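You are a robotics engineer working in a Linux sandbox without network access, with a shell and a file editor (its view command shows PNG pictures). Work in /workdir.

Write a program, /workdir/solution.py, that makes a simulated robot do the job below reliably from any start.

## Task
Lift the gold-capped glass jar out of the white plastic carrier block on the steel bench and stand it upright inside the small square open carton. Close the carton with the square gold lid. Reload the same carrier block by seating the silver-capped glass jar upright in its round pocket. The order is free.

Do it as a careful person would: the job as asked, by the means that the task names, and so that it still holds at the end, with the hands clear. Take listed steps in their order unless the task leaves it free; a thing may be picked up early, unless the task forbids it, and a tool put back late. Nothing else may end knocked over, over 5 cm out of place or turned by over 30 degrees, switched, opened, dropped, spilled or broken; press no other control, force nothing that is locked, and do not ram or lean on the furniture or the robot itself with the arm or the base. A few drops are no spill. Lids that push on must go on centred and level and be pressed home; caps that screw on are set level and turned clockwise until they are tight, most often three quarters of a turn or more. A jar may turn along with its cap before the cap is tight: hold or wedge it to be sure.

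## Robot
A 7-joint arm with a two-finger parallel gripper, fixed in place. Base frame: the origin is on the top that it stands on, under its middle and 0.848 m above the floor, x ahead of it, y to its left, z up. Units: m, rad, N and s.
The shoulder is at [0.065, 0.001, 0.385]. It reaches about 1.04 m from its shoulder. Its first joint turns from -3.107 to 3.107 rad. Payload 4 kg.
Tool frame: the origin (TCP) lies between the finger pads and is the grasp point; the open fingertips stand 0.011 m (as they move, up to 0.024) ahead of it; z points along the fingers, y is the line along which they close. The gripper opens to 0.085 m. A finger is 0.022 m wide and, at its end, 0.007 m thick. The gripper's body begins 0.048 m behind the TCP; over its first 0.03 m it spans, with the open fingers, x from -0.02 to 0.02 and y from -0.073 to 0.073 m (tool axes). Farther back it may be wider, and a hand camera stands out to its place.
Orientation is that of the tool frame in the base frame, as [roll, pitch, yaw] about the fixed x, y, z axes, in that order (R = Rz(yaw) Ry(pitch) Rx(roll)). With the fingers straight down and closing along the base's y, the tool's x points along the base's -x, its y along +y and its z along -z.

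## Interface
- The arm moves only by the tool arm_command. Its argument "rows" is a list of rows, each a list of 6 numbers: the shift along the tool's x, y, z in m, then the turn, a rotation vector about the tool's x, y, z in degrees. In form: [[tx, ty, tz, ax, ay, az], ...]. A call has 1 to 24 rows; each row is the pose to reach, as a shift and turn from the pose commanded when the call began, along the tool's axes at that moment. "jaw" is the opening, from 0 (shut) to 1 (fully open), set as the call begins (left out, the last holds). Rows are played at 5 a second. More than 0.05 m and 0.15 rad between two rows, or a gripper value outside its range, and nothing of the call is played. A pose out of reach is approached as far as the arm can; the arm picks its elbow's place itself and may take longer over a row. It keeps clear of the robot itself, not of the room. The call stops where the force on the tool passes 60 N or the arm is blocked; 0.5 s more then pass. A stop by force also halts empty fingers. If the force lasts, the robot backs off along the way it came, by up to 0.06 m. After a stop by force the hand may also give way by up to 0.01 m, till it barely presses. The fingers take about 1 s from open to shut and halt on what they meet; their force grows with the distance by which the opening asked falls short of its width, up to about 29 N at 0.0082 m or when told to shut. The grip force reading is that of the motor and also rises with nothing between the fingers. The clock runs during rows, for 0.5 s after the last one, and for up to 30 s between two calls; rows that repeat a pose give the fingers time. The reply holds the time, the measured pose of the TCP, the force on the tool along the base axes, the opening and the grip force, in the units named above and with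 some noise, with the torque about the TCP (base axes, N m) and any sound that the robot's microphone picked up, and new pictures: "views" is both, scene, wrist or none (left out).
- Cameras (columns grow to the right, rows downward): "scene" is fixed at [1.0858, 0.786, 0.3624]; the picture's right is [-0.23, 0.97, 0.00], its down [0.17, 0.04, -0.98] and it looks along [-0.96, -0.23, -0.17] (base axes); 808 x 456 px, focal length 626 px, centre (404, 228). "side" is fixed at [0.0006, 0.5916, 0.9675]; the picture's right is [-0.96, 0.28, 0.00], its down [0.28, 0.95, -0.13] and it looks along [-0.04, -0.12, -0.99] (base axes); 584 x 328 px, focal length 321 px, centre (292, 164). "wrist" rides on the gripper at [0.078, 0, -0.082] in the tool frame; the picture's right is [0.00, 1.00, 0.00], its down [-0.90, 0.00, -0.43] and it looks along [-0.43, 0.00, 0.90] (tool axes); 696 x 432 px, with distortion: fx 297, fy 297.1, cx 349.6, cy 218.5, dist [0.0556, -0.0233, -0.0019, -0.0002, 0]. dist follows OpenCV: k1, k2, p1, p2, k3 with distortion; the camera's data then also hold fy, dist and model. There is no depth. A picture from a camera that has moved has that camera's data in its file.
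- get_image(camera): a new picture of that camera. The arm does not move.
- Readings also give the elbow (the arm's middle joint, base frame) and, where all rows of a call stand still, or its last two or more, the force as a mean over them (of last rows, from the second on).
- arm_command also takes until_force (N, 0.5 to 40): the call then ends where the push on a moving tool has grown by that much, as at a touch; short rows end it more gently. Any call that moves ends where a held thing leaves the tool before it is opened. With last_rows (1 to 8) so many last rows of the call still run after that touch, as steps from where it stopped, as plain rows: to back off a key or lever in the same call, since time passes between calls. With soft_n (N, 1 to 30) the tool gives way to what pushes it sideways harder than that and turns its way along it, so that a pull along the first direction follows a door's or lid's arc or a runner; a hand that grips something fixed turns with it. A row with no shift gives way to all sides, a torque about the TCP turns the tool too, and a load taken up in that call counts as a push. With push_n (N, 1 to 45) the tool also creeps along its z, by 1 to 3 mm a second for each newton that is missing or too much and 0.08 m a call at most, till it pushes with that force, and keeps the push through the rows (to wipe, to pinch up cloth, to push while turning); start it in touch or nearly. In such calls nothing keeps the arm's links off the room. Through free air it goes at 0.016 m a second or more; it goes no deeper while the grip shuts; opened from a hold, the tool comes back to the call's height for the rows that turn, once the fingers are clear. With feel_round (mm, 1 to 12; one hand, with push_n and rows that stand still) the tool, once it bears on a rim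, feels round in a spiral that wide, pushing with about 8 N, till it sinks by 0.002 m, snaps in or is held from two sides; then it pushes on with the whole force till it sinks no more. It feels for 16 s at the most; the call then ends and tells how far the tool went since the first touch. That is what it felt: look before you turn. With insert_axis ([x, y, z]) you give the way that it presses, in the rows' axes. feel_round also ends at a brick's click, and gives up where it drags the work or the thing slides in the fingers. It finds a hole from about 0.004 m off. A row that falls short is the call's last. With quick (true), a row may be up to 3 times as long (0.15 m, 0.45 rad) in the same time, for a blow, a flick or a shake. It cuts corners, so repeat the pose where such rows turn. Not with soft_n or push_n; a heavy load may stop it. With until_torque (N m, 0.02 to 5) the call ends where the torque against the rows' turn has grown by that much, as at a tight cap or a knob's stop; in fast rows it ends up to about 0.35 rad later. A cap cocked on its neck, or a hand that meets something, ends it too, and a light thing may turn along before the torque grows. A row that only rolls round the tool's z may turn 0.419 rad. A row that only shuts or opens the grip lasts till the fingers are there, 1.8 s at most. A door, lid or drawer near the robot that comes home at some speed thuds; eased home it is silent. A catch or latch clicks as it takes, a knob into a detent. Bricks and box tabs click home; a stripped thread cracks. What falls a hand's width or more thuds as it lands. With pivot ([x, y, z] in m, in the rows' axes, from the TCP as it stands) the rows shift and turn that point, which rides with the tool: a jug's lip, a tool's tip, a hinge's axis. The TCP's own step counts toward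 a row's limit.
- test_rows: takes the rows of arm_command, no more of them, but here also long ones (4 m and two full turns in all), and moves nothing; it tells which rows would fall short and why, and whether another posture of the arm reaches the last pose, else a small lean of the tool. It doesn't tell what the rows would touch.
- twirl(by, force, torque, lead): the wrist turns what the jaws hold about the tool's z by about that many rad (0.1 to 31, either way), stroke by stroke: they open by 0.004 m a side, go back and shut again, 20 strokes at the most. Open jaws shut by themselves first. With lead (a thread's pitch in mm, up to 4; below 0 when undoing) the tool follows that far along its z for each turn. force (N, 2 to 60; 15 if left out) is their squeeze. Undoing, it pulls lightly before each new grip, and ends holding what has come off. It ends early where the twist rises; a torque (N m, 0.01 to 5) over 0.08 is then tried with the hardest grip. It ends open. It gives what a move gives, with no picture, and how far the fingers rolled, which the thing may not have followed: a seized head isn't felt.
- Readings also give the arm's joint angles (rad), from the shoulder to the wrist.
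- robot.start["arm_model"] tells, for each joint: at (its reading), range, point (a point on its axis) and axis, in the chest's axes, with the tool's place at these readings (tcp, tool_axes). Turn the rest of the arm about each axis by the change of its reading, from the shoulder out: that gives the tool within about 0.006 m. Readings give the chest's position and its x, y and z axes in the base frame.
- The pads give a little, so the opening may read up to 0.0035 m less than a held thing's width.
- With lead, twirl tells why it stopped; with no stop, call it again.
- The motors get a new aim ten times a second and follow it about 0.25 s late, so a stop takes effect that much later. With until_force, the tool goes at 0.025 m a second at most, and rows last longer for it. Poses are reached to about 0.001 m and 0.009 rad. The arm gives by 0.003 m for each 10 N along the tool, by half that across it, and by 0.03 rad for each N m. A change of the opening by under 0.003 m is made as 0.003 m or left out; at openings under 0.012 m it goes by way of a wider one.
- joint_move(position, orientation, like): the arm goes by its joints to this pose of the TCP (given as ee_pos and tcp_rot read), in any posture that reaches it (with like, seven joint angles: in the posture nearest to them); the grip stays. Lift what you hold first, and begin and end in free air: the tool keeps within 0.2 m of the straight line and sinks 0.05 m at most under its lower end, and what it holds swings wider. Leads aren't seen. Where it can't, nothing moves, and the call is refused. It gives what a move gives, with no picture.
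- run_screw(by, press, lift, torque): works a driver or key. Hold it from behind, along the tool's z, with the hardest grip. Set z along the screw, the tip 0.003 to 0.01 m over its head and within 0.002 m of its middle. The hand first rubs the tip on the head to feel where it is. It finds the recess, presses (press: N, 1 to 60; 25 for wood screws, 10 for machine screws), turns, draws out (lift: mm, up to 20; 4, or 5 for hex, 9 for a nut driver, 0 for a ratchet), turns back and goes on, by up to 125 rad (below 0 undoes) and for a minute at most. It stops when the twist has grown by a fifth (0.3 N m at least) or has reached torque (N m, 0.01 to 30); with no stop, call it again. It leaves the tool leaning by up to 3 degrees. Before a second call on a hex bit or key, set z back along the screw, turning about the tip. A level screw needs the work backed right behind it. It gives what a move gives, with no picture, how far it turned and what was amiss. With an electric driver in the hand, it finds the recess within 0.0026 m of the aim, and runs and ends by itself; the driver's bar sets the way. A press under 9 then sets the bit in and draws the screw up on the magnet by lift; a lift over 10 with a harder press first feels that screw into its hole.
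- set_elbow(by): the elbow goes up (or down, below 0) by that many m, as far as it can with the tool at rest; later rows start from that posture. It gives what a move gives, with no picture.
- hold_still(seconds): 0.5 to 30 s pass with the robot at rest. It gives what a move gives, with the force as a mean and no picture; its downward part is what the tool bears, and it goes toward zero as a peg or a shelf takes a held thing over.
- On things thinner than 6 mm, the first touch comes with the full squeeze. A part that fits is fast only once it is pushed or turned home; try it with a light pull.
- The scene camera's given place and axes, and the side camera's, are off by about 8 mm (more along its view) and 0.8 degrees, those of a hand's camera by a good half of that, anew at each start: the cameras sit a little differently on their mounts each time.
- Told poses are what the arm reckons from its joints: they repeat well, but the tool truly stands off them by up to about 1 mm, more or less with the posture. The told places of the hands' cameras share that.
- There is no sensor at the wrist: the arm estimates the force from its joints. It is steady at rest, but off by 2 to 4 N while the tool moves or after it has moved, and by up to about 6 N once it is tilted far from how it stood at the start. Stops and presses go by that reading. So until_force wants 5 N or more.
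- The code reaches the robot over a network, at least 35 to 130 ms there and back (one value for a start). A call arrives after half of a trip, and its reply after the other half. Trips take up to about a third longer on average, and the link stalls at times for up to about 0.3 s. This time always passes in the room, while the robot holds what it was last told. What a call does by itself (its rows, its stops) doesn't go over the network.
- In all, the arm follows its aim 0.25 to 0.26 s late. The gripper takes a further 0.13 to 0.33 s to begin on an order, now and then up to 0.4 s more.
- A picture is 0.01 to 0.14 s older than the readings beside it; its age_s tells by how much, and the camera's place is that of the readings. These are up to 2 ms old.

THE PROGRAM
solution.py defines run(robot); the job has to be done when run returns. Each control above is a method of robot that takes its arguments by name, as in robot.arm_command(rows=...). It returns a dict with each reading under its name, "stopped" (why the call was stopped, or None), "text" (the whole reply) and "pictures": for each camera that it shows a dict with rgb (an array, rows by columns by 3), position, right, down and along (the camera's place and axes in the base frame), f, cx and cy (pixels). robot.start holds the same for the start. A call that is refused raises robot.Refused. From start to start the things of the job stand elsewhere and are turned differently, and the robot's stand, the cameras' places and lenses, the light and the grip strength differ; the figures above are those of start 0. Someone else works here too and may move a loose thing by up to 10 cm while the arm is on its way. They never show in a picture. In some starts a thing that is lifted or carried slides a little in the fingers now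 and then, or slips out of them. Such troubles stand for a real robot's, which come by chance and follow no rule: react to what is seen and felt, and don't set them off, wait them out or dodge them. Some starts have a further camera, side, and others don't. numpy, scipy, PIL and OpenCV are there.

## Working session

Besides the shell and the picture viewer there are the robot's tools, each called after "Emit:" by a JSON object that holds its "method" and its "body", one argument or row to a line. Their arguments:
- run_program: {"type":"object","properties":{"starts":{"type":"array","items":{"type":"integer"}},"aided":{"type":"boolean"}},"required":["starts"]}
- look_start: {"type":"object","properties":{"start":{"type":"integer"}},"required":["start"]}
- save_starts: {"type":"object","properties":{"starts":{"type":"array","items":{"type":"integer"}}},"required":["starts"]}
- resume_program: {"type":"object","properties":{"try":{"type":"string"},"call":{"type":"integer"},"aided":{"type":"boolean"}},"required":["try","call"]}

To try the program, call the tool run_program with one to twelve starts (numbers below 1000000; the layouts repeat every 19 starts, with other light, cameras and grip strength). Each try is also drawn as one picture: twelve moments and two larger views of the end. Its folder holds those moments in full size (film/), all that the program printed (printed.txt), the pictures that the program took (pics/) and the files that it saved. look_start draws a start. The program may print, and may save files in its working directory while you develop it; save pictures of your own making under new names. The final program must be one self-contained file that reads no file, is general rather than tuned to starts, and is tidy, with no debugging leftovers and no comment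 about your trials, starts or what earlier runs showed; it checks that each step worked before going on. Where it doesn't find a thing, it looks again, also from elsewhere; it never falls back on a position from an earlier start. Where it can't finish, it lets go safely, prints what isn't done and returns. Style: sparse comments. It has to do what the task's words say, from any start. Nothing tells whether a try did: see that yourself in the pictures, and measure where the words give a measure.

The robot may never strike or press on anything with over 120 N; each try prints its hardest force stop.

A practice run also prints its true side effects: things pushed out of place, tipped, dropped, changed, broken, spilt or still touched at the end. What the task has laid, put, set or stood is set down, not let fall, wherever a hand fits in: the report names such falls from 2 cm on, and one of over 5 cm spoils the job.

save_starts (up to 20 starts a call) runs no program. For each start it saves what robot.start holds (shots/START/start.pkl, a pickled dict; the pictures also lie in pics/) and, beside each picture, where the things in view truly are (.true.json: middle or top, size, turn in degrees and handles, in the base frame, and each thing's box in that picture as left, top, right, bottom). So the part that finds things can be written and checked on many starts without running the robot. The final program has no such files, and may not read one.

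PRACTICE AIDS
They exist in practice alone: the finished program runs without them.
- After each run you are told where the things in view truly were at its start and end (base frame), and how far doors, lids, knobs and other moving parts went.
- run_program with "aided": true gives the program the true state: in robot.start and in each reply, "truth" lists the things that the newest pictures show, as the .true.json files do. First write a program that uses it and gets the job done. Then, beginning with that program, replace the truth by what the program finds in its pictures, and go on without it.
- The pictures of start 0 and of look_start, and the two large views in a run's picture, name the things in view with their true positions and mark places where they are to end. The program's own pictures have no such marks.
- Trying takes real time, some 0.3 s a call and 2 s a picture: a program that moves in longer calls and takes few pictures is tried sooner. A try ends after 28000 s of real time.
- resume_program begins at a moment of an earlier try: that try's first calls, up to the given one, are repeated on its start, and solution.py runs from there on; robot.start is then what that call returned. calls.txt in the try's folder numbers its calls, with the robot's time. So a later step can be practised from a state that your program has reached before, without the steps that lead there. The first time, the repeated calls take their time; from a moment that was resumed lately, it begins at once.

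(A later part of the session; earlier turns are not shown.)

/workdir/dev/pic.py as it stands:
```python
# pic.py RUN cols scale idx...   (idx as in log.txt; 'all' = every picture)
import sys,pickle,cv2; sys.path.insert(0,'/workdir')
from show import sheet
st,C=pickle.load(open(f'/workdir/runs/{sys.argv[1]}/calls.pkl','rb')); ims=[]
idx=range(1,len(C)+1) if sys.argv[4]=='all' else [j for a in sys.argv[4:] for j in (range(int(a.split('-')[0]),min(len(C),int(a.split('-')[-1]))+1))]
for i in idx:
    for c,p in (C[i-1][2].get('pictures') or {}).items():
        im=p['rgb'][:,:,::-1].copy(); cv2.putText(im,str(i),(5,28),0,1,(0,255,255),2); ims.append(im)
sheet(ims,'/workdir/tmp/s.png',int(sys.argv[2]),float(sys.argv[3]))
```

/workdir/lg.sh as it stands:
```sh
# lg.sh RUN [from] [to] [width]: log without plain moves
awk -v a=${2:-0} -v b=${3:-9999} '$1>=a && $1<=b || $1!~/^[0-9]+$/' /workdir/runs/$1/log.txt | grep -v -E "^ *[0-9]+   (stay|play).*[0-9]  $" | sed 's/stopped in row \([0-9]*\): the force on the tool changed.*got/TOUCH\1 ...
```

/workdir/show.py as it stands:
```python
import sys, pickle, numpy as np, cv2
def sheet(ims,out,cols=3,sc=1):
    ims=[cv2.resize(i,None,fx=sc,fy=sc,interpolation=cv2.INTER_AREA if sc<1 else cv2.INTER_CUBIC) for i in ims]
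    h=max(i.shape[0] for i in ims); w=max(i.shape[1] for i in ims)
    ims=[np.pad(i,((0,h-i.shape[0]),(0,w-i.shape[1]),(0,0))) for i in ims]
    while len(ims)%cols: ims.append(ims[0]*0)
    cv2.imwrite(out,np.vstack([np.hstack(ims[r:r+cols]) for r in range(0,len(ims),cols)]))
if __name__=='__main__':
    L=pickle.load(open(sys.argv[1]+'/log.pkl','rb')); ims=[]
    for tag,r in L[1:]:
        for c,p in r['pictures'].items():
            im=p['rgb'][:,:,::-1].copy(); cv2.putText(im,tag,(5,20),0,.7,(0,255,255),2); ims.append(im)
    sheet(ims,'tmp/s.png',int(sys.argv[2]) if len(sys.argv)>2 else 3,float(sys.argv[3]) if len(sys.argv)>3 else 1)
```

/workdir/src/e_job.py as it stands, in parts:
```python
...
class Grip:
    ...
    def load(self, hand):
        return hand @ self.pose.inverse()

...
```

```bash
cd /workdir; sh lg.sh 027_start1 0 260 150
```

```text
  1   play [-0.0623  0.455   0.47  ] [-0.5 -0.1  0. ] [0.8, 1.9, -0.2] 0.0851 0.0 
  8   follow 7 [-0.0029  0.4909  0.47  ] [ 0.93  0.36 -1.28  1.6   0.78  1.18 -1.07] 0.05 15.5
 15   follow 6 [0.1936 0.5382 0.4703] [ 1.09  0.29 -0.11  1.42 -0.28  1.04  0.7 ] 0.04 27.0
 20   follow 4 [0.056  0.6552 0.4701] [ 1.58  0.5  -0.09  1.11  0.2   1.07 -0.34] 0.02 34.6
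 21 rank 0.016 [(0.85, 3, [0.14, 0.667]), (0.52, 2, [0.039, 0.867]), (0.39, 1, [0.024, 0.883])]
 21 rank 0.054 [(0.67, 3, [0.04, 0.859]), (0.55, 2, [0.324, 0.913]), (0.49, 3, [0.323, 0.848])]
 21 rank 0.089 [(0.8, 3, [0.023, 0.502]), (0.32, 1, [0.354, 0.881]), (0.32, 2, [0.36, 0.876])]
 21 rank 0.049 [(0.86, 2, [0.208, 0.542]), (0.53, 1, [0.03, 0.5]), (0.42, 3, [0.42, 0.675])]
 21 travel False [0.   0.07] 0.0
 30   follow 9 [0.1422 0.5003 0.1432] [ 1.09  1.18 -0.13  2.47  0.34 -1.57  0.31] 0.2 65.7
 31   play [0.1417 0.5004 0.0734] [-0.8246  0.0928 -0.0686] [1.0, 0.4, 1.4] 0.0851 0.1 
 32 spot lid 0.012 [([0.1417, 0.6601], 0.98, 1.0, -0.8)]
 32 travel False [0.1  0.12] 0.001
 33   play [0.1417 0.5004 0.1734] [-0.0246 -0.2072 -0.1686] [1.1, 1.6, -0.6] 0.0851 0.0 
 42   follow 9 [0.0228 0.7803 0.3274] [ 1.65  1.06 -0.04  0.43  0.16  1.32 -0.35] 0.3 87.1
 43   play [0.023  0.7802 0.2077] [ 0.0802 -0.3904 -0.0605] [-2.8, -0.1, 2.6] 0.0851 0.1 
 44 spot carton 0.012 [([0.0404, 0.8519], 0.96, 1.0, 0.6)]
 44 travel False [0. 0.] 0.0
 48   follow 4 [0.0576 0.4477 0.2482] [ 1.36  0.41 -0.13  1.97 -0.22  0.58  0.87] 0.01 98.9
 49   play [0.0573 0.4477 0.2484] [ 0.2618 -0.1616 -0.3971] [0.5, 1.7, 2.0] 0.0851 0.0 
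 50 spot carrier block 0.012 [([0.0273, 0.4989], 0.97, 1.0, 3.4)]
 50 travel False [0. 0.] 0.0
 55   follow 5 [0.1694 0.4979 0.2083] [ 1.56  0.58  0.16  1.82  0.15  0.55 -0.78] 0.01 110.9
 56   play [0.1689 0.498  0.2084] [-0.719   0.1002  0.0029] [-2.6, -0.1, -1.0] 0.0851 0.1 
 57 spot silver 0.012 [([0.2098, 0.5388], 1.0, 1.0, -0.1)]
 57 mount [-5.338   5.1075 -2.8498 -1.2309  1.027   5.0766] [('lid', ([0.1412, 0.6606, 0.016 ]), 76.0), ('carton', ([0.0404, 0.8518, 0.054 ]), 37.0), 
 58   jaw 0.085 0.0851 0.0
 58 plan gold 0.16 0.16 [-0.0019  0.5    -0.866 ]
 58 travel False [0. 0.] 0.0
 62   follow 4 [0.0257 0.4964 0.1821] [ 1.6   0.56 -0.09  2.19 -0.6  -0.16  0.53] 0.02 121.7
 63   play [0.0264 0.4962 0.1817] [ 0.8469 -0.1083 -0.2339] [-0.3, -0.3, 2.0] 0.0851 0.0 
 64 spot gold 0.012 [([0.0261, 0.4997], 0.96, 1.0, -1.1)]
 64 travel True [0. 0.] 0.0
 65   play [0.0261 0.4961 0.1487] [ 0.0144 -0.2241 -0.4339] [0.3, -2.2, 2.3] 0.0851 0.1 
 66 spot gold 0.012 [([0.0261, 0.4995], 0.99, 1.0, -0.2)]
 67   play [0.0261 0.4959 0.1407] [ 0.3926 -0.3099  0.1661] [1.9, -1.7, 2.8] 0.0851 0.1 
 69   play [0.0261 0.4959 0.1217] [-0.3074  0.0901 -0.6339] [1.4, -1.1, 2.1] 0.0851 0.1 
 70 spot gold 0.012 [([0.0262, 0.4993], 1.0, 1.0, 0.1)]
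 71   jaw 0.05 0.0559 28.3
 72 spot gold 0.012 [([0.0267, 0.4992], 1.0, 0.78, 0.2)]
 72 held gold 1.01 [0.024  0.0029 0.1393] 0.1
 73   play [0.0261 0.4959 0.1617] [-0.0074 -0.5099  0.3661] [1.1, -1.4, -2.2] 0.0559 28.7 
 73 travel False [0.02 0.02] 0.0
 74   play [0.0261 0.4959 0.1817] [-0.8074  0.7901 -0.2339] [0.9, -2.0, -0.2] 0.0559 28.8 
 78   follow 4 [0.0346 0.7686 0.1477] [ 1.6   1.03 -0.05  1.17  0.22  0.43 -0.27] 0.03 144.1
 79   play [0.0348 0.7687 0.1279] [-0.0302 -0.1188  0.6   ] [-0.2, 0.2, -0.9] 0.0559 28.4 
 80 held gold 1.02 [ 0.1041 -0.073   0.0596] 0.3
 80 spot carton 0.012 [([0.04, 0.8532], 0.87, 1.0, 1.5)]
 80 travel True [0. 0.] 0.0
 81   play [0.0386 0.8499 0.1259] [ 0.0732 -0.2416 -0.4   ] [-0.6, 1.1, 1.5] 0.0559 28.4 
 82 held gold 1.01 [ 0.0156 -0.1466 -0.1911] 0.2
 82 above 0.97 0.13
 82 spot carton 0.13 [([-0.0485, 0.9294], 0.18, 1.0, -0.5), ([0.0402, 0.8528], 0.97, 0.12, 0.0)]
 83   play [0.0386 0.8499 0.1179] [-0.0268 -0.0416  0.3   ] [0.0, 1.3, 1.2] 0.0559 28.9 
 85   play [0.0386 0.8499 0.0769] [ 0.3732 -0.1416 -0.5791] [-1.2, 0.2, 2.3] 0.0559 28.4 
 86 held gold 1.01 [ 0.4869 -0.1827  0.7817] 0.4
 86 above 0.89 0.38
 86 in 0 [ 0.0004 -0.      0.0139] 0.0
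 87   jaw 0.0679 0.0684 0.0
 88   play [0.0386 0.8499 0.1069] [ 0.2732 -0.1416 -0.7791] [-0.7, 2.2, -0.2] 0.0684 0.0 
 89   jaw 0.085 0.0851 0.0
 90   jaw 0.085 0.0851 0.1
 90 travel False [0. 0.] 0.0
 92   follow 2 [0.0587 0.7894 0.1462] [ 1.51  1.2  -0.06  0.7  -0.08  0.92  0.37] 0.01 166.0
 93   play [0.0587 0.7897 0.146 ] [-0.053  -0.1921 -0.1453] [-2.1, -0.4, 0.6] 0.0851 0.1 
 94 spot gold 0.012 [([0.0401, 0.8544], 1.01, 1.0, 2.2)]
 94 spot carton 0.012 [([0.0404, 0.8541], 0.97, 1.0, -0.8)]
 94 confirm gold True 0.002
 95   jaw 0.085 0.0851 0.1
 95 plan silver 0.0 0.0 [ 0.  0. -1.]
 95 travel False [0. 0.] 0.0
 98   follow 3 [0.2098 0.5391 0.1131] [ 1.31  0.91  0.03  1.43 -0.04  0.8  -0.04] 0.02 175.3
 99   play [0.2101 0.5393 0.1129] [0.5443 0.193  0.4   ] [-1.8, -0.4, 1.0] 0.0851 0.1 
100 spot silver 0.012 [([0.2108, 0.5395], 0.91, 1.0, 0.1)]
100 travel True [0. 0.] 0.0
101   play [0.2107 0.5395 0.0799] [-0.4334 -0.0019 -0.9   ] [-1.4, 0.2, 2.4] 0.0851 0.0 
102 spot silver 0.012 [([0.2105, 0.5388], 0.94, 1.0, 0.6)]
103   play [0.2106 0.5391 0.0719] [ 0.4431 -0.0643  0.7   ] [0.0, 0.7, 1.5] 0.0851 0.1 
105   play [0.2106 0.5391 0.0529] [ 0.6431 -0.0643 -0.8   ] [-2.4, 0.6, 1.9] 0.0851 0.0 
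106 spot silver 0.012 [([0.2109, 0.5389], 0.92, 1.0, 0.3)]
107   jaw 0.05 0.0559 36.7
108 spot silver 0.012 [([0.2124, 0.5389], 0.92, 0.71, 0.7)]
108 held silver 0.9 [-0.5571 -0.1828 -0.2101] 0.0
109   play [0.2106 0.5391 0.0729] [ 0.3431 -0.1643 -0.    ] [-2.0, 0.4, -1.5] 0.0559 36.4 
109 travel False [0.06 0.01] 0.0
110   play [0.2106 0.5391 0.1329] [-0.4569  0.1357 -0.7   ] [-0.6, 1.0, 0.7] 0.0559 36.2 
112   follow 2 [0.0253 0.459  0.1855] [ 1.6   0.63 -0.07  1.76  0.06  0.75 -0.12] 0.03 195.0
113   play [0.0255 0.4593 0.1756] [-0.1208  0.4088 -0.1   ] [-2.0, 0.3, 0.2] 0.0559 36.4 
114 held silver 0.83 [-0.8375  0.009  -0.8229] 0.3
114 spot carrier block 0.012 [([0.0272, 0.4999], 0.95, 0.99, 0.8), ([0.0171, 0.5003], 0.28, 0.97, -0.2)]
114 travel True [0. 0.] 0.0
115   play [0.0262 0.5003 0.1544] [-0.3779 -0.2915  0.1832] [-1.5, -0.7, -0.5] 0.0559 36.2 
116 held silver 0.86 [-0.2697  0.1369  0.2094] 0.0
116 above 0.9 0.6
117   play [0.0262 0.5003 0.1464] [0.2221 0.3085 0.0832] [-2.6, -1.1, 0.5] 0.0559 36.3 
119   play [0.0262 0.5003 0.1144] [ 0.2221 -0.2915  0.5832] [-2.2, -0.1, 2.7] 0.0559 36.0 
120 held silver 0.87 [-0.0882 -0.0948  0.1606] -0.2
120 above 0.78 0.45
120 in 0.0006 [ 0.0002 -0.0003 -0.0004] 0.2
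121   jaw 0.0679 0.068 0.1
122   play [0.0262 0.5003 0.1444] [0.3221 0.2085 0.9832] [-2.2, 0.9, -2.1] 0.068 0.0 
123   jaw 0.085 0.0847 0.1
124   jaw 0.085 0.0847 0.1
124 travel False [0. 0.] 0.0
126   follow 2 [0.0521 0.4258 0.2105] [ 1.42  0.43 -0.13  2.11 -0.12  0.36  0.48] 0.02 215.1
127   play [0.0522 0.4263 0.2105] [ 0.0956  0.6972 -0.0532] [-2.3, -0.9, 3.0] 0.0847 0.0 
128 spot silver 0.012 [([0.0275, 0.5007], 0.98, 1.0, -0.6)]
128 spot carrier block 0.012 [([0.0271, 0.5002], 0.97, 1.0, 0.8)]
128 confirm silver True -0.0007
129   jaw 0.085 0.0847 0.0
129 plan lid 0.24 0.43 [ 0.1765  0.6847 -0.7071]
129 travel False [0. 0.] 0.0
132   follow 3 [0.1409 0.6587 0.0814] [ 1.52  1.03  0.02  1.83 -0.26 -0.5   0.08] 0.01 223.9
133   play [0.1407 0.6585 0.0807] [-0.5865 -0.8162 -0.7777] [-0.6, -0.4, 0.5] 0.0847 0.1 
134 spot lid 0.012 [([0.1406, 0.6633], 0.98, 1.0, 1.2)]
134 travel True [0. 0.] 0.0
135   play [0.14   0.6612 0.0477] [ 0.1195 -0.4048 -0.3777] [-1.9, -1.5, 1.6] 0.0847 0.2 
136 spot lid 0.012 [([0.1405, 0.6631], 0.98, 1.0, 0.8)]
137   play [0.1399 0.661  0.0397] [ 0.2793  0.489  -0.7777] [-2.0, -0.9, 1.4] 0.0847 0.0 
139   play [0.1399 0.661  0.0207] [0.4793 0.589  0.4223] [-1.1, 0.5, 2.0] 0.0847 0.1 
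140 spot lid 0.012 [([0.1403, 0.663], 0.98, 0.61, 0.4)]
141   jaw 0.08000000000000002 0.0802 0.1
142   jaw 0.0763 0.0768 0.4
143 spot lid 0.012 [([0.1411, 0.6627], 0.98, 0.43, 0.5)]
143 held lid 0.98 [ 0.09   -0.0135  0.411 ] -0.4
144   play [0.1399 0.661  0.0407] [-0.0207  0.089   0.2223] [-1.6, 1.1, -1.5] 0.0768 0.5 
144 travel False [0.08 0.1 ] 0.0
145   play [0.1399 0.661  0.1207] [-0.8207 -0.511   0.1223] [-1.2, 1.0, 0.6] 0.0768 0.1 
150   follow 5 [0.101  0.7729 0.1891] [ 1.12  1.1  -0.39  1.12 -0.57  0.56  1.43] 0.18 250.0
151   play [0.101  0.7729 0.0892] [ 0.0258 -0.4114 -0.4   ] [0.8, 0.1, 2.8] 0.0768 0.4 
152 held lid 0.97 [ 0.967   1.103  -0.4348] 0.2
152 spot carton 0.012 [([0.0399, 0.8536], 0.98, 1.0, -1.2)]
152 spot carton 0.13 [([0.0399, 0.8536], 0.98, 1.0, -1.2), ([0.0022, 0.9066], 0.38, 0.75, -0.1)]
152 travel True [0. 0.] 0.0
153   play [0.137  0.7249 0.2292] [-0.1144  0.1584  0.4   ] [1.6, 0.9, -0.2] 0.0768 0.1 
154 held lid 0.97 [-0.6124 -0.2838  0.4119] -0.0
154 spot carton 0.012 [([0.0397, 0.8532], 0.97, 1.0, -1.0)]
154 spot carton 0.15 [([0.0397, 0.8532], 0.97, 1.0, -1.0), ([0.0791, 0.8013], 0.95, 0.36, -0.1)]
154 SETBACK the carton is not where it was
155   play [0.137  0.7249 0.2592] [-0.4144  0.2584  0.5   ] [1.0, -0.5, 0.0] 0.0768 0.3 
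155 rest 0.49 [0.0289 0.7002 0.016 ] 0.0
155 travel False [0.   0.04] 0.0
160   follow 5 [0.0281 0.6977 0.0866] [ 1.38  1.06 -0.22  1.68  0.28 -0.33  0.12] 0.09 272.6
161   play [0.0281 0.6977 0.0466] [-0.5608 -0.5352  0.0554] [0.1, 0.1, 2.0] 0.0768 0.2 
163   play [0.0281 0.6977 0.0196] [-0.2608  0.3648 -0.2446] [1.6, -1.0, 3.2] 0.0768 0.2 
164   jaw 0.08879999999999999 0.0847 0.2
165   play [0.0281 0.6977 0.0496] [-0.0608 -0.0352 -0.1446] [-0.2, 1.4, -0.1] 0.0847 0.0 
166   jaw 0.085 0.0847 0.0
167   play [0.0281 0.6977 0.47  ] [ 0.5392 -0.1352 -0.1   ] [0.7, 1.1, -1.6] 0.0847 0.1 
171   follow 4 [-0.003   0.4901  0.4705] [ 0.93  0.36 -1.28  1.6   0.78  1.18 -1.07] 0.05 291.4
178   follow 6 [0.1935 0.5383 0.4704] [ 1.09  0.29 -0.11  1.42 -0.28  1.04  0.71] 0.04 302.9
183   follow 4 [0.0558 0.6548 0.47  ] [ 1.58  0.5  -0.09  1.11  0.21  1.07 -0.35] 0.02 310.4
184 rank 0.054000000000000076 [(0.81, 3, [0.04, 0.852]), (0.58, 2, [0.321, 0.908]), (0.54, 3, [0.321, 0.843])]
184 travel False [0. 0.] 0.0
188   follow 4 [0.0846 0.7785 0.201 ] [ 1.39  1.1  -0.14  0.78 -0.18  0.94  0.77] 0.05 321.8
189   play [0.0845 0.7782 0.2008] [ 0.0801  0.0425 -0.1544] [-0.4, 0.8, 0.2] 0.0847 0.1 
190 spot carton 0.012 [([0.0407, 0.8527], 0.99, 1.0, -5.4)]
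190 mount [-6.0507  7.6396 -2.92   -2.5243  0.8178  5.5769] [('lid', ([0.0289, 0.7002, 0.016 ]), 105.0), ('carton', ([0.0404, 0.8528, 0.054 ]), 37.0),
190 travel False [0. 0.] 0.0
196   follow 6 [-0.0265  0.5931  0.1699] [ 1.61  0.88 -0.56  1.83 -1.43 -0.9   0.89] 0.02 335.0
197   play [-0.0268  0.5931  0.1696] [ 0.3838 -0.0297 -0.1872] [-1.4, 2.7, -0.9] 0.0847 0.0 
198 travel False [0. 0.] 0.0
203   follow 5 [0.1252 0.6123 0.159 ] [ 0.92  0.97 -0.33  1.6  -0.96  0.61  2.13] 0.01 346.3
204   play [0.1253 0.612  0.1586] [-0.1814  0.06    0.0884] [0.6, 1.2, 1.0] 0.0847 0.0 
205 travel False [0. 0.] 0.0
212   follow 7 [0.0314 0.6418 0.2094] [ 1.58  0.79 -0.06  1.36  0.06  0.73 -0.04] 0.02 361.1
213   play [0.0315 0.6414 0.2094] [-0.183  -0.7424 -0.0971] [-1.7, 1.2, 0.8] 0.0847 0.0 
214   locate [(0.91, 1.0, [0.027, 0.7, -0.0], 179), (0.91, 0.3, [0.027, 0.7, 0.016], 1)]
214 examine lid [0.0289 0.7002 0.016 ] 0.91 [0.0274 0.7004 0.0156] 1.0
215   jaw 0.085 0.0847 0.0
215 plan lid 0.35 0.43 [-0.1804  0.6837 -0.7071]
215 travel False [0. 0.] 0.0
219   follow 4 [0.0285 0.6976 0.0804] [ 1.44  1.07 -0.12  1.69  0.42 -0.38 -0.08] 0.03 375.0
220   play [0.0279 0.6983 0.0807] [-0.3962  0.5857 -0.0777] [0.4, 0.9, 1.2] 0.0847 0.1 
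221 spot lid 0.012 [([0.0281, 0.6994], 0.98, 1.0, 1.0)]
221 travel True [0. 0.] 0.0
222   play [0.0287 0.6975 0.0477] [-0.1501  0.4538  0.3223] [-1.1, -0.8, 2.2] 0.0847 0.0 
223 spot lid 0.012 [([0.028, 0.6998], 0.98, 1.0, 0.8)]
224   play [0.0285 0.6977 0.0397] [-0.2364  0.0283 -0.3777] [-0.7, 0.0, 3.0] 0.0847 0.0 
226   play [0.0285 0.6977 0.0207] [-0.1364  0.4283  0.3223] [0.5, -1.2, 1.6] 0.0847 0.1 
227 spot lid 0.012 [([0.0278, 0.7], 0.98, 0.62, 0.3)]
228   jaw 0.08000000000000002 0.0802 0.0
229   jaw 0.0763 0.0768 0.1
230 spot lid 0.012 [([0.0287, 0.7001], 0.98, 0.43, 0.2)]
230 held lid 0.98 [ 0.0556 -0.0124  0.2302] -0.4
231   play [0.0285 0.6977 0.0407] [-0.4364  0.3283  0.4223] [0.7, 1.0, -0.4] 0.0771 0.2 
231 travel False [0.05 0.  ] 0.0
232   play [0.0285 0.6977 0.0907] [-0.3364 -0.4717 -0.1777] [-0.7, 1.4, 0.1] 0.0771 0.4 
237   follow 5 [0.1015 0.7711 0.0896] [ 1.36  1.23  0.17  1.12  1.76 -0.75 -1.2 ] 0.01 401.0
238   play [0.1013 0.7712 0.0893] [-0.0994 -0.4188 -0.5   ] [0.5, 0.0, 0.4] 0.0768 0.1 
239 held lid 0.58 [-8.5125  0.0013  5.8665] -16.1
239 spot carton 0.012 [([0.04, 0.8546], 0.98, 1.0, -1.0)]
239 spot carton 0.13 [([0.04, 0.8546], 0.98, 1.0, -1.0), ([0.0793, 0.7998], 0.63, 0.46, -0.2)]
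239 travel True [0. 0.] 0.0
240   play [0.1254 0.7393 0.2293] [-0.7373  0.3771 -0.    ] [-0.7, -1.2, 0.8] 0.0768 0.0 
241 held lid 0.28 [0.3619 0.0071 0.116 ] 0.1
241 SETBACK the lid no longer sits right in the fingers
242   play [0.1254 0.7393 0.2593] [ 0.0627 -0.4229  0.1   ] [2.3, 1.0, 2.9] 0.0768 0.0 
242 rest 0.57 [0.1489 0.7002 0.016 ] 0.0
242 travel False [0.   0.04] 0.0
248   follow 6 [0.1479 0.7063 0.082 ] [ 1.38  1.19  0.02  1.78  0.24 -0.91 -0.07] 0.09 421.9
249   play [0.1482 0.7069 0.0424] [0.903  0.5149 0.4051] [-1.5, 0.3, 0.7] 0.0768 0.1 
251   play [0.1482 0.7069 0.0154] [-0.097   0.4149  0.9051] [0.1, -0.5, 2.7] 0.0768 0.7 
252   jaw 0.08879999999999999 0.0847 0.0
253   play [0.1482 0.7069 0.0454] [0.103  0.0149 0.1051] [-1.1, 0.4, 1.2] 0.0847 0.0 
254   jaw 0.085 0.0847 0.1
255   play [0.1482 0.7069 0.2   ] [-0.497   0.4149 -0.1   ] [0.1, 2.4, 0.5] 0.0847 0.1 
255 travel False [0. 0.] 0.0
 [0.0289 0.4762 0.03  ]]
 [0.2109 0.6762 0.03  ]
 [0.0269 0.4762 0.03  ]]
 [0.2109 0.6762 0.03  ]
 [0.0269 0.4762 0.03  ]]
 [0.2109 0.6762 0.03  ]
 [0.0269 0.4762 0.03  ]]
 [0.0269 0.4762 0.03  ]]
 [0.0269 0.4762 0.03  ]]
 [0.0269 0.4782 0.03  ]]
 [0.0269 0.4802 0.03  ]]
 [0.0269 0.4762 0.03  ]]
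 [0.0269 0.4762 0.03  ]]
 [0.0309 0.4762 0.03  ]]
```

```bash
cd /workdir && grep -E "SETBACK|examine|held|right|drag|STOP" runs/027_start1/log.txt | cut -c1-130 | sed -n 12,75p; python3 dev/pic.py 027_start1 3 0.6 152 154 230 239 241 255-275
```

```text
154 SETBACK the carton is not where it was
214 examine lid [0.0289 0.7002 0.016 ] 0.91 [0.0274 0.7004 0.0156] 1.0
230 held lid 0.98 [ 0.0556 -0.0124  0.2302] -0.4
239 held lid 0.58 [-8.5125  0.0013  5.8665] -16.1
241 held lid 0.28 [0.3619 0.0071 0.116 ] 0.1
241 SETBACK the lid no longer sits right in the fingers
282 examine lid [0.1489 0.7002 0.016 ] 0.33 [0.1022 0.755  0.0329] 142.0
325 examine lid [0.1049 0.7322 0.03  ] 0.9 [0.0913 0.7747 0.0172] 2.0
342 held lid 0.98 [ 0.0439 -0.0176  0.2354] -0.2
345 held lid 0.97 [ 0.8747 -0.2067 -0.8711] 1.4
347 held lid 0.98 [-0.3288 -0.0071  0.0018] 0.3
347 SETBACK the carton is not where it was
410 examine lid [0.1789 0.6702 0.016 ] 0.91 [0.1784 0.6706 0.0146] 0.0
426 held lid 0.98 [ 0.0137 -0.0053 -0.1295] 0.0
435 held lid 0.15 [-5.8799 -0.0032 -1.9687] 24.0
435 SETBACK the lid no longer sits right in the fingers
472 examine lid [0.0589 0.7002 0.016 ] 0.19 [0.1172 0.6719 0.0396] 60.0
519 examine lid [0.1389 0.6522 0.03  ] 0.9 [0.1781 0.6699 0.0144] 0.0
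535 held lid 0.98 [ 0.038   0.0048 -0.1679] -0.1
544 held lid 0.13 [-3.952   0.0259 -3.9306] 24.0
544 SETBACK the lid no longer sits right in the fingers
582 examine lid [0.0589 0.7002 0.016 ] 0.17 [0.1007 0.6922 0.0142] 0.0
629 examine lid [0.1389 0.6522 0.03  ] 0.89 [0.178  0.6698 0.0167] 1.0
645 held lid 0.98 [-0.0333  0.0219 -0.0927] 0.1
654 held lid 0.14 [-8.2748  0.0056  5.924 ] 24.0
654 SETBACK the lid no longer sits right in the fingers
691 examine lid [0.0589 0.7002 0.016 ] 0.2 [0.1204 0.6712 0.0398] 65.0
738 examine lid [0.1389 0.6522 0.03  ] 0.9 [0.1783 0.6695 0.0154] 1.0
754 held lid 0.98 [ 0.019  -0.0252 -0.199 ] 0.0
763 held lid 0.97 [-0.083   0.8719 -1.61  ] 1.3
765 held lid 0.97 [-0.1217  0.088   0.0002] 0.0
765 SETBACK the carton is not where it was
825 examine lid [0.0589 0.7002 0.016 ] 0.9 [ 0.0581  0.7015 -0.001 ] 179.0
826 right lid 6.76 [0.0529 0.6997 0.0165] [ 0.4762  0.1456 -0.8672] [-0.2548  0.9667  0.0224] [-0.0055  0.     -0.0175] 0.07700000
878 examine lid [0.1789 0.6402 0.0385] 0.1 [0.1504 0.6846 0.0294] 15.0
925 examine lid [0.0469 0.6602 0.03  ] 0.89 [0.0589 0.7025 0.0148] 1.0
941 held lid 0.98 [ 0.0191 -0.0025 -0.122 ] 0.1
949 held lid 0.12 [-8.2821  0.      3.8972] 24.0
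949 SETBACK the lid no longer sits right in the fingers
987 examine lid [0.1789 0.6402 0.016 ] 0.08 [0.1546 0.6891 0.0481] 26.0
1034 examine lid [0.0469 0.6602 0.03  ] 0.89 [0.0585 0.7023 0.015 ] 1.0
1050 held lid 0.98 [ 0.0084  0.0108 -0.2228] 0.0
1058 held lid 0.11 [-7.3934  0.0032  0.2417] 23.9
1058 SETBACK the lid no longer sits right in the fingers
1096 examine lid [0.1789 0.6702 0.016 ] 0.19 [0.1388 0.7126 0.017 ] 2.0
1143 examine lid [0.0469 0.6622 0.03  ] 0.9 [0.0594 0.7031 0.015 ] 1.0
1159 held lid 0.98 [-0.0156 -0.0024 -0.1126] 0.1
1167 held lid 0.12 [-6.147   0.009   3.9463] 24.0
1167 SETBACK the lid no longer sits right in the fingers
1205 examine lid [0.1789 0.6402 0.016 ] 0.15 [0.1172 0.6733 0.0436] 76.0
1252 examine lid [0.0469 0.6602 0.03  ] 0.89 [0.0592 0.7024 0.0168] 2.0
1268 held lid 0.98 [ 0.0558  0.0162 -0.325 ] -0.0
1276 held lid 0.11 [-7.7038  0.0601  1.8977] 24.1
1276 SETBACK the lid no longer sits right in the fingers
1314 examine lid [0.1789 0.6402 0.016 ] 0.12 [0.1453 0.6879 0.0164] 3.0
1361 examine lid [0.0469 0.6602 0.03  ] 0.9 [0.0594 0.703  0.0152] 1.0
1377 held lid 0.98 [-0.0466  0.0231 -0.2241] 0.1
1385 held lid 0.12 [-8.4448 -0.0069  5.885 ] 24.0
1385 SETBACK the lid no longer sits right in the fingers
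1423 examine lid [0.1789 0.6402 0.016 ] 0.13 [0.1449 0.6918 0.015 ] 1.0
1470 examine lid [0.0469 0.6602 0.03  ] 0.89 [0.0604 0.7027 0.0167] 2.0
1486 held lid 0.98 [ 0.023   0.012  -0.3199] 0.1
1494 held lid 0.13 [-7.9376 -0.0028  4.0409] 24.0
1494 SETBACK the lid no longer sits right in the fingers
```

View /workdir/tmp/s.png

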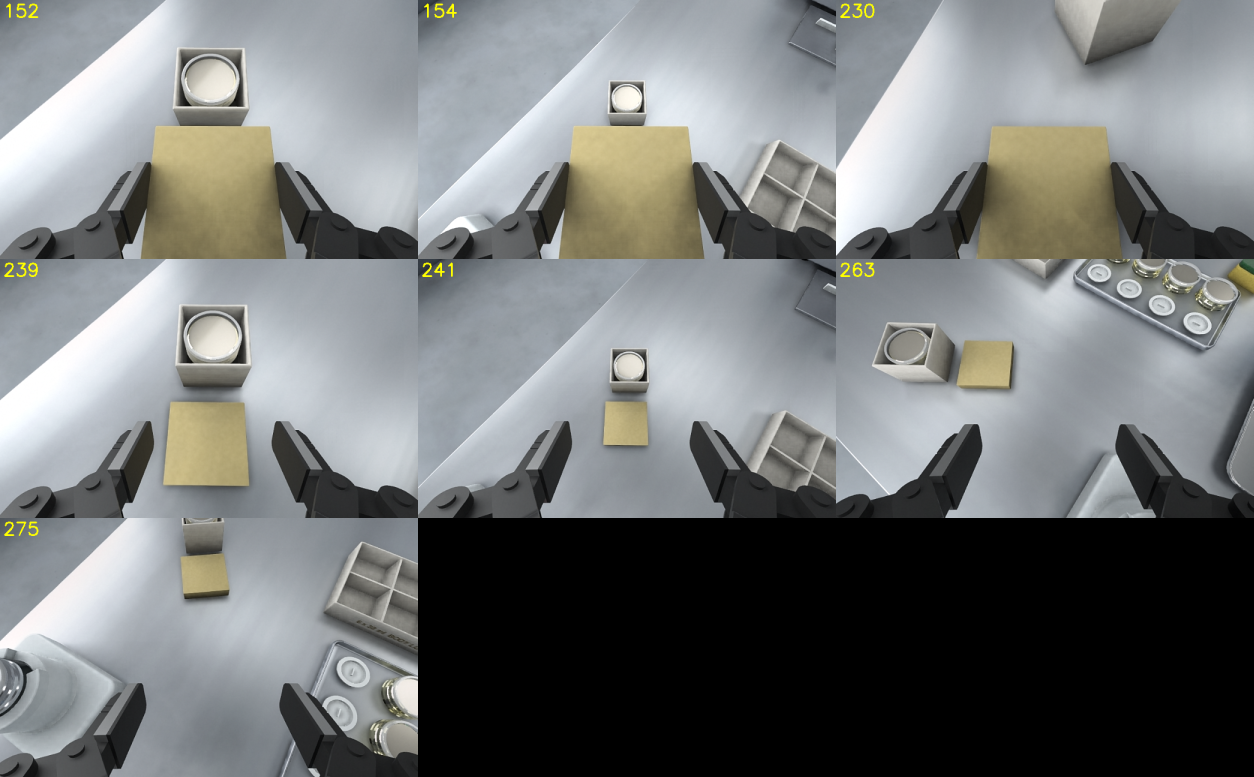

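```bash
cd /workdir && python3 - <<'E'
import pickle,numpy as np
st,C=pickle.load(open('runs/027_start1/calls.pkl','rb'))
for i,(n,k,r) in enumerate(C):
    if 'jaw' in k and abs(k['jaw']*.085-.0763)<1e-4:
        print(i+1,'t%.0f'%r['time_s'],' '.join('%.1f/%.1f%s'%(c[2]['width']*1e3,c[2]['gripper_force'],'*' if c[2].get('sound') else '') for c in C[i-1:i+11]), np.round(r['ee_pos'],4))
print(C[141][2]['text']); print(C[141][1])
E
sh lg.sh 027_start1 415 436 150 | grep -v "^ \["; grep -n "def close" -A12 tmp/src_v1/e_job.py | head -40;  grep -n "def jaw" -A8 tmp/src_v1/c_arm.py; grep -n "0763" -B8 -A8 tmp/src_v1/*.py | head -60
```

```text
142 t237 80.2/0.1 76.8/0.4 76.8/0.7 76.8/0.5 76.8/0.1 76.8/0.3 76.8/0.3 76.8/0.3 76.8/0.1 76.8/0.4 76.8/0.4 76.8/0.1 [0.1404 0.6615 0.0212]
229 t388 80.2/0.0 76.8/0.1 76.8/0.0 77.1/0.2 77.1/0.4 76.8/0.2 76.8/0.6 76.8/0.1 76.8/0.5 76.8/0.0 76.8/0.1 76.8/0.1 [0.0285 0.6982 0.0213]
341 t577 80.2/0.1 77.1/0.3 77.1/0.2 77.1/0.3 77.1/0.2 77.1/0.4 77.1/0.6 77.1/0.2 77.1/0.1 77.1/0.3 77.1/0.3 77.1/0.2 [0.0929 0.7725 0.0207]
425 t721 80.2/0.0 77.1/0.0 77.1/0.1 77.1/0.1 76.8/0.1 76.8/0.0 76.8/0.0 76.8/0.1 76.8/0.1 77.1/0.1 76.8/0.1 76.8/0.0 [0.1766 0.6665 0.0206]
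534 t904 80.2/0.0 76.8/0.0 76.8/0.0 76.8/0.0 76.8/0.1 76.8/0.0 76.8/0.2 76.8/0.0 76.8/0.1 76.8/0.1 76.8/0.1 76.8/0.0 [0.1762 0.6672 0.0212]
644 t1090 80.2/0.1 76.8/0.0 76.8/0.0 76.8/0.0 76.8/0.0 76.8/0.1 76.8/0.1 76.8/0.0 76.8/0.1 76.8/0.1 76.8/0.0 76.8/0.0 [0.1771 0.6669 0.0208]
753 t1271 80.2/0.0 76.8/0.0 76.8/0.0 77.1/0.7 77.1/0.6 77.1/0.3 77.1/0.2 77.1/0.8 77.1/0.6 77.1/0.2 77.1/0.0 77.1/0.3 [0.1767 0.6665 0.0206]
837 t1422 80.2/0.5 77.5/2.1 77.1/0.0 77.1/0.0 77.1/0.0 77.1/0.1 77.1/0.0 77.1/0.1 77.1/0.2 77.1/0.1 77.1/0.0 77.1/0.2 [0.0531 0.6993 0.0185]
940 t1597 80.2/0.1 77.1/0.1 77.1/0.1 77.1/0.0 77.1/0.0 77.1/0.0 77.1/0.1 77.1/0.0 77.1/0.1 77.1/0.1 77.1/0.0 77.1/0.0 [0.0595 0.698  0.0204]
1049 t1780 80.2/0.1 77.1/0.1 77.1/0.0 77.1/0.0 77.1/0.0 77.1/0.1 77.1/0.1 77.1/0.0 77.1/0.1 77.1/0.1 77.1/0.2 77.1/0.1 [0.0599 0.6988 0.0211]
1158 t1963 80.2/0.0 77.1/0.1 77.1/0.0 77.1/0.1 77.1/0.0 77.1/0.0 77.1/0.1 77.1/0.0 77.1/0.0 77.1/0.1 77.1/0.1 77.1/0.1 [0.06   0.6993 0.021 ]
1267 t2144 80.2/0.1 77.1/0.1 77.1/0.0 77.1/0.1 77.1/0.1 77.1/0.1 77.1/0.1 77.1/0.1 77.1/0.0 77.1/0.1 77.1/0.0 77.1/0.0 [0.0593 0.6991 0.0209]
1376 t2327 80.2/0.1 77.1/0.0 77.1/0.1 77.1/0.0 77.1/0.2 77.1/0.0 77.1/0.0 77.1/0.0 77.1/0.0 77.1/0.0 77.1/0.1 77.1/0.1 [0.0606 0.6989 0.0212]
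1485 t2510 80.2/0.1 77.1/0.0 77.1/0.0 77.1/0.0 77.1/0.0 76.8/0.0 76.8/0.0 76.8/0.0 77.1/0.0 76.8/0.0 76.8/0.1 76.8/0.0 [0.061  0.6992 0.0201]
1594 t2694 80.2/0.1 77.1/0.1 77.1/0.0 77.1/0.2 76.8/0.0 77.1/0.1 77.1/0.0 77.1/0.0 77.1/0.1 77.1/0.1 77.1/0.1 76.8/0.1 [0.0621 0.6994 0.0205]
time_s: 236.7
ee_pos: [0.1404, 0.6615, 0.0212]
tcp_rot: [-3.142, -0.78, 1.316]
force: [-1.1, 0.5, 2.0]
mean force: [-1.09, 0.55, 2.01]
moment: [-0.28, -0.07, 0.1]
width: 0.0768
gripper_force: 0.4
joint angles: [1.515, 1.169, 0.005, 1.768, -0.25, -0.581, 0.066]
elbow: [0.0869, 0.387, 0.5492]
joints allow a turn about the tool's z of: [5.061, -1.571]
chest position: [-0.0001, -0.0001, 0.3846]
chest axes: [[1.0, 0.0, 0.0], [0.0, 1.0, 0.0], [0.0, 0.0, 1.0]]
{'rows': [[0.0, 0.0, 0.0, 0.0, 0.0, 0.0]], 'jaw': 0.8976470588235295}
415   follow 4 [0.1727 0.6488 0.081 ] [ 1.46  1.02  0.03  1.86 -0.16 -0.52  0.02] 0.01 708.5
416   play [0.1728 0.6492 0.0807] [-0.0702  0.3285  0.1223] [-2.9, 0.7, 2.0] 0.0847 0.1 
417 spot lid 0.012 [([0.1778, 0.6694], 0.98, 1.0, 0.9)]
417 travel True [0. 0.] 0.0
418   play [0.1765 0.6662 0.0477] [ 0.5156  0.3693 -0.6777] [-1.1, 2.1, 2.2] 0.0847 0.1 
419 spot lid 0.012 [([0.1771, 0.6685], 0.98, 1.0, 0.3)]
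420   play [0.1766 0.6664 0.0397] [ 0.0137 -0.0373 -0.0777] [-1.1, 1.0, 1.6] 0.0847 0.0 
422   play [0.1766 0.6664 0.0207] [0.0137 0.4627 0.0223] [-0.1, 1.8, 3.7] 0.0847 0.0 
423 spot lid 0.012 [([0.1772, 0.6684], 0.98, 0.64, -0.0)]
424   jaw 0.08000000000000002 0.0802 0.0
425   jaw 0.0763 0.0771 0.0
426 spot lid 0.012 [([0.1765, 0.6689], 0.98, 0.45, -0.1)]
426 held lid 0.98 [ 0.0137 -0.0053 -0.1295] 0.0
427   play [0.1766 0.6664 0.0407] [-0.0863 -0.3373  0.1223] [-1.8, 2.0, 1.5] 0.0771 0.1 
427 travel False [0.08 0.1 ] 0.0
428   play [0.1766 0.6664 0.1207] [-0.1863 -0.6373 -0.6777] [-0.6, 1.2, 2.3] 0.0768 0.1 
433   follow 5 [0.1028 0.7712 0.1885] [ 1.12  1.1  -0.38  1.12 -0.59  0.57  1.44] 0.18 734.9
434   play [0.1023 0.7718 0.0886] [-0.724   0.6115  0.4   ] [0.0, 1.2, 2.7] 0.0768 0.1 
435 held lid 0.15 [-5.8799 -0.0032 -1.9687] 24.0
435 SETBACK the lid no longer sits right in the fingers
436   play [0.1023 0.7718 0.1186] [-0.324   0.5115  0.5   ] [0.6, 1.0, 1.6] 0.0768 0.0 
436 rest 0.51 [0.0589 0.7002 0.016 ] 0.0
436 travel False [0.03 0.08] 0.0
207:    def jaw(self, width):
208-        self.stay(1, jaw=float(width / JAW))
209-
210-    def look(self):
211-        self.stay(2, views='wrist')
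212-        view = View(self.reply['pictures']['wrist'], self.mount)
213-        view.hide_fingers(self.tcp, self.axes, self.width)
214-        return view
tmp/src_v1/e_job.py-114-                self.look()
tmp/src_v1/e_job.py-115-                moved = self.spot(thing, share=0.3)
tmp/src_v1/e_job.py-116-                if moved is not None and moved < 0.004:
tmp/src_v1/e_job.py-117-                    break
tmp/src_v1/e_job.py-118-            arm.move(pose.shifted(0.04 * UP))
tmp/src_v1/e_job.py-119-        else:
tmp/src_v1/e_job.py-120-            raise Setback(f'the fingers did not get round the {thing.name}')
tmp/src_v1/e_job.py-121-        # The card lid bears only a light squeeze.
tmp/src_v1/e_job.py:122:        for opening in (0.08, 0.0763) if thing is self.lid else (0.052,):
tmp/src_v1/e_job.py-123-            arm.jaw(opening)
tmp/src_v1/e_job.py-124-        self.look()
tmp/src_v1/e_job.py-125-        if self.spot(thing, share=0.3) is None or (thing is not self.lid and arm.width < 0.0535):
tmp/src_v1/e_job.py-126-            self.let_go()
tmp/src_v1/e_job.py-127-            raise Setback(f'the fingers missed the {thing.name}')
tmp/src_v1/e_job.py-128-        self.held = Held(thing, arm.tcp, arm.axes)
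tmp/src_v1/e_job.py-129-        self.held.check(self.view, arm)
tmp/src_v1/e_job.py-130-        arm.move(arm.pose.shifted((0.04 if thing.z == SEATED else 0.02) * UP), step=0.01)
```

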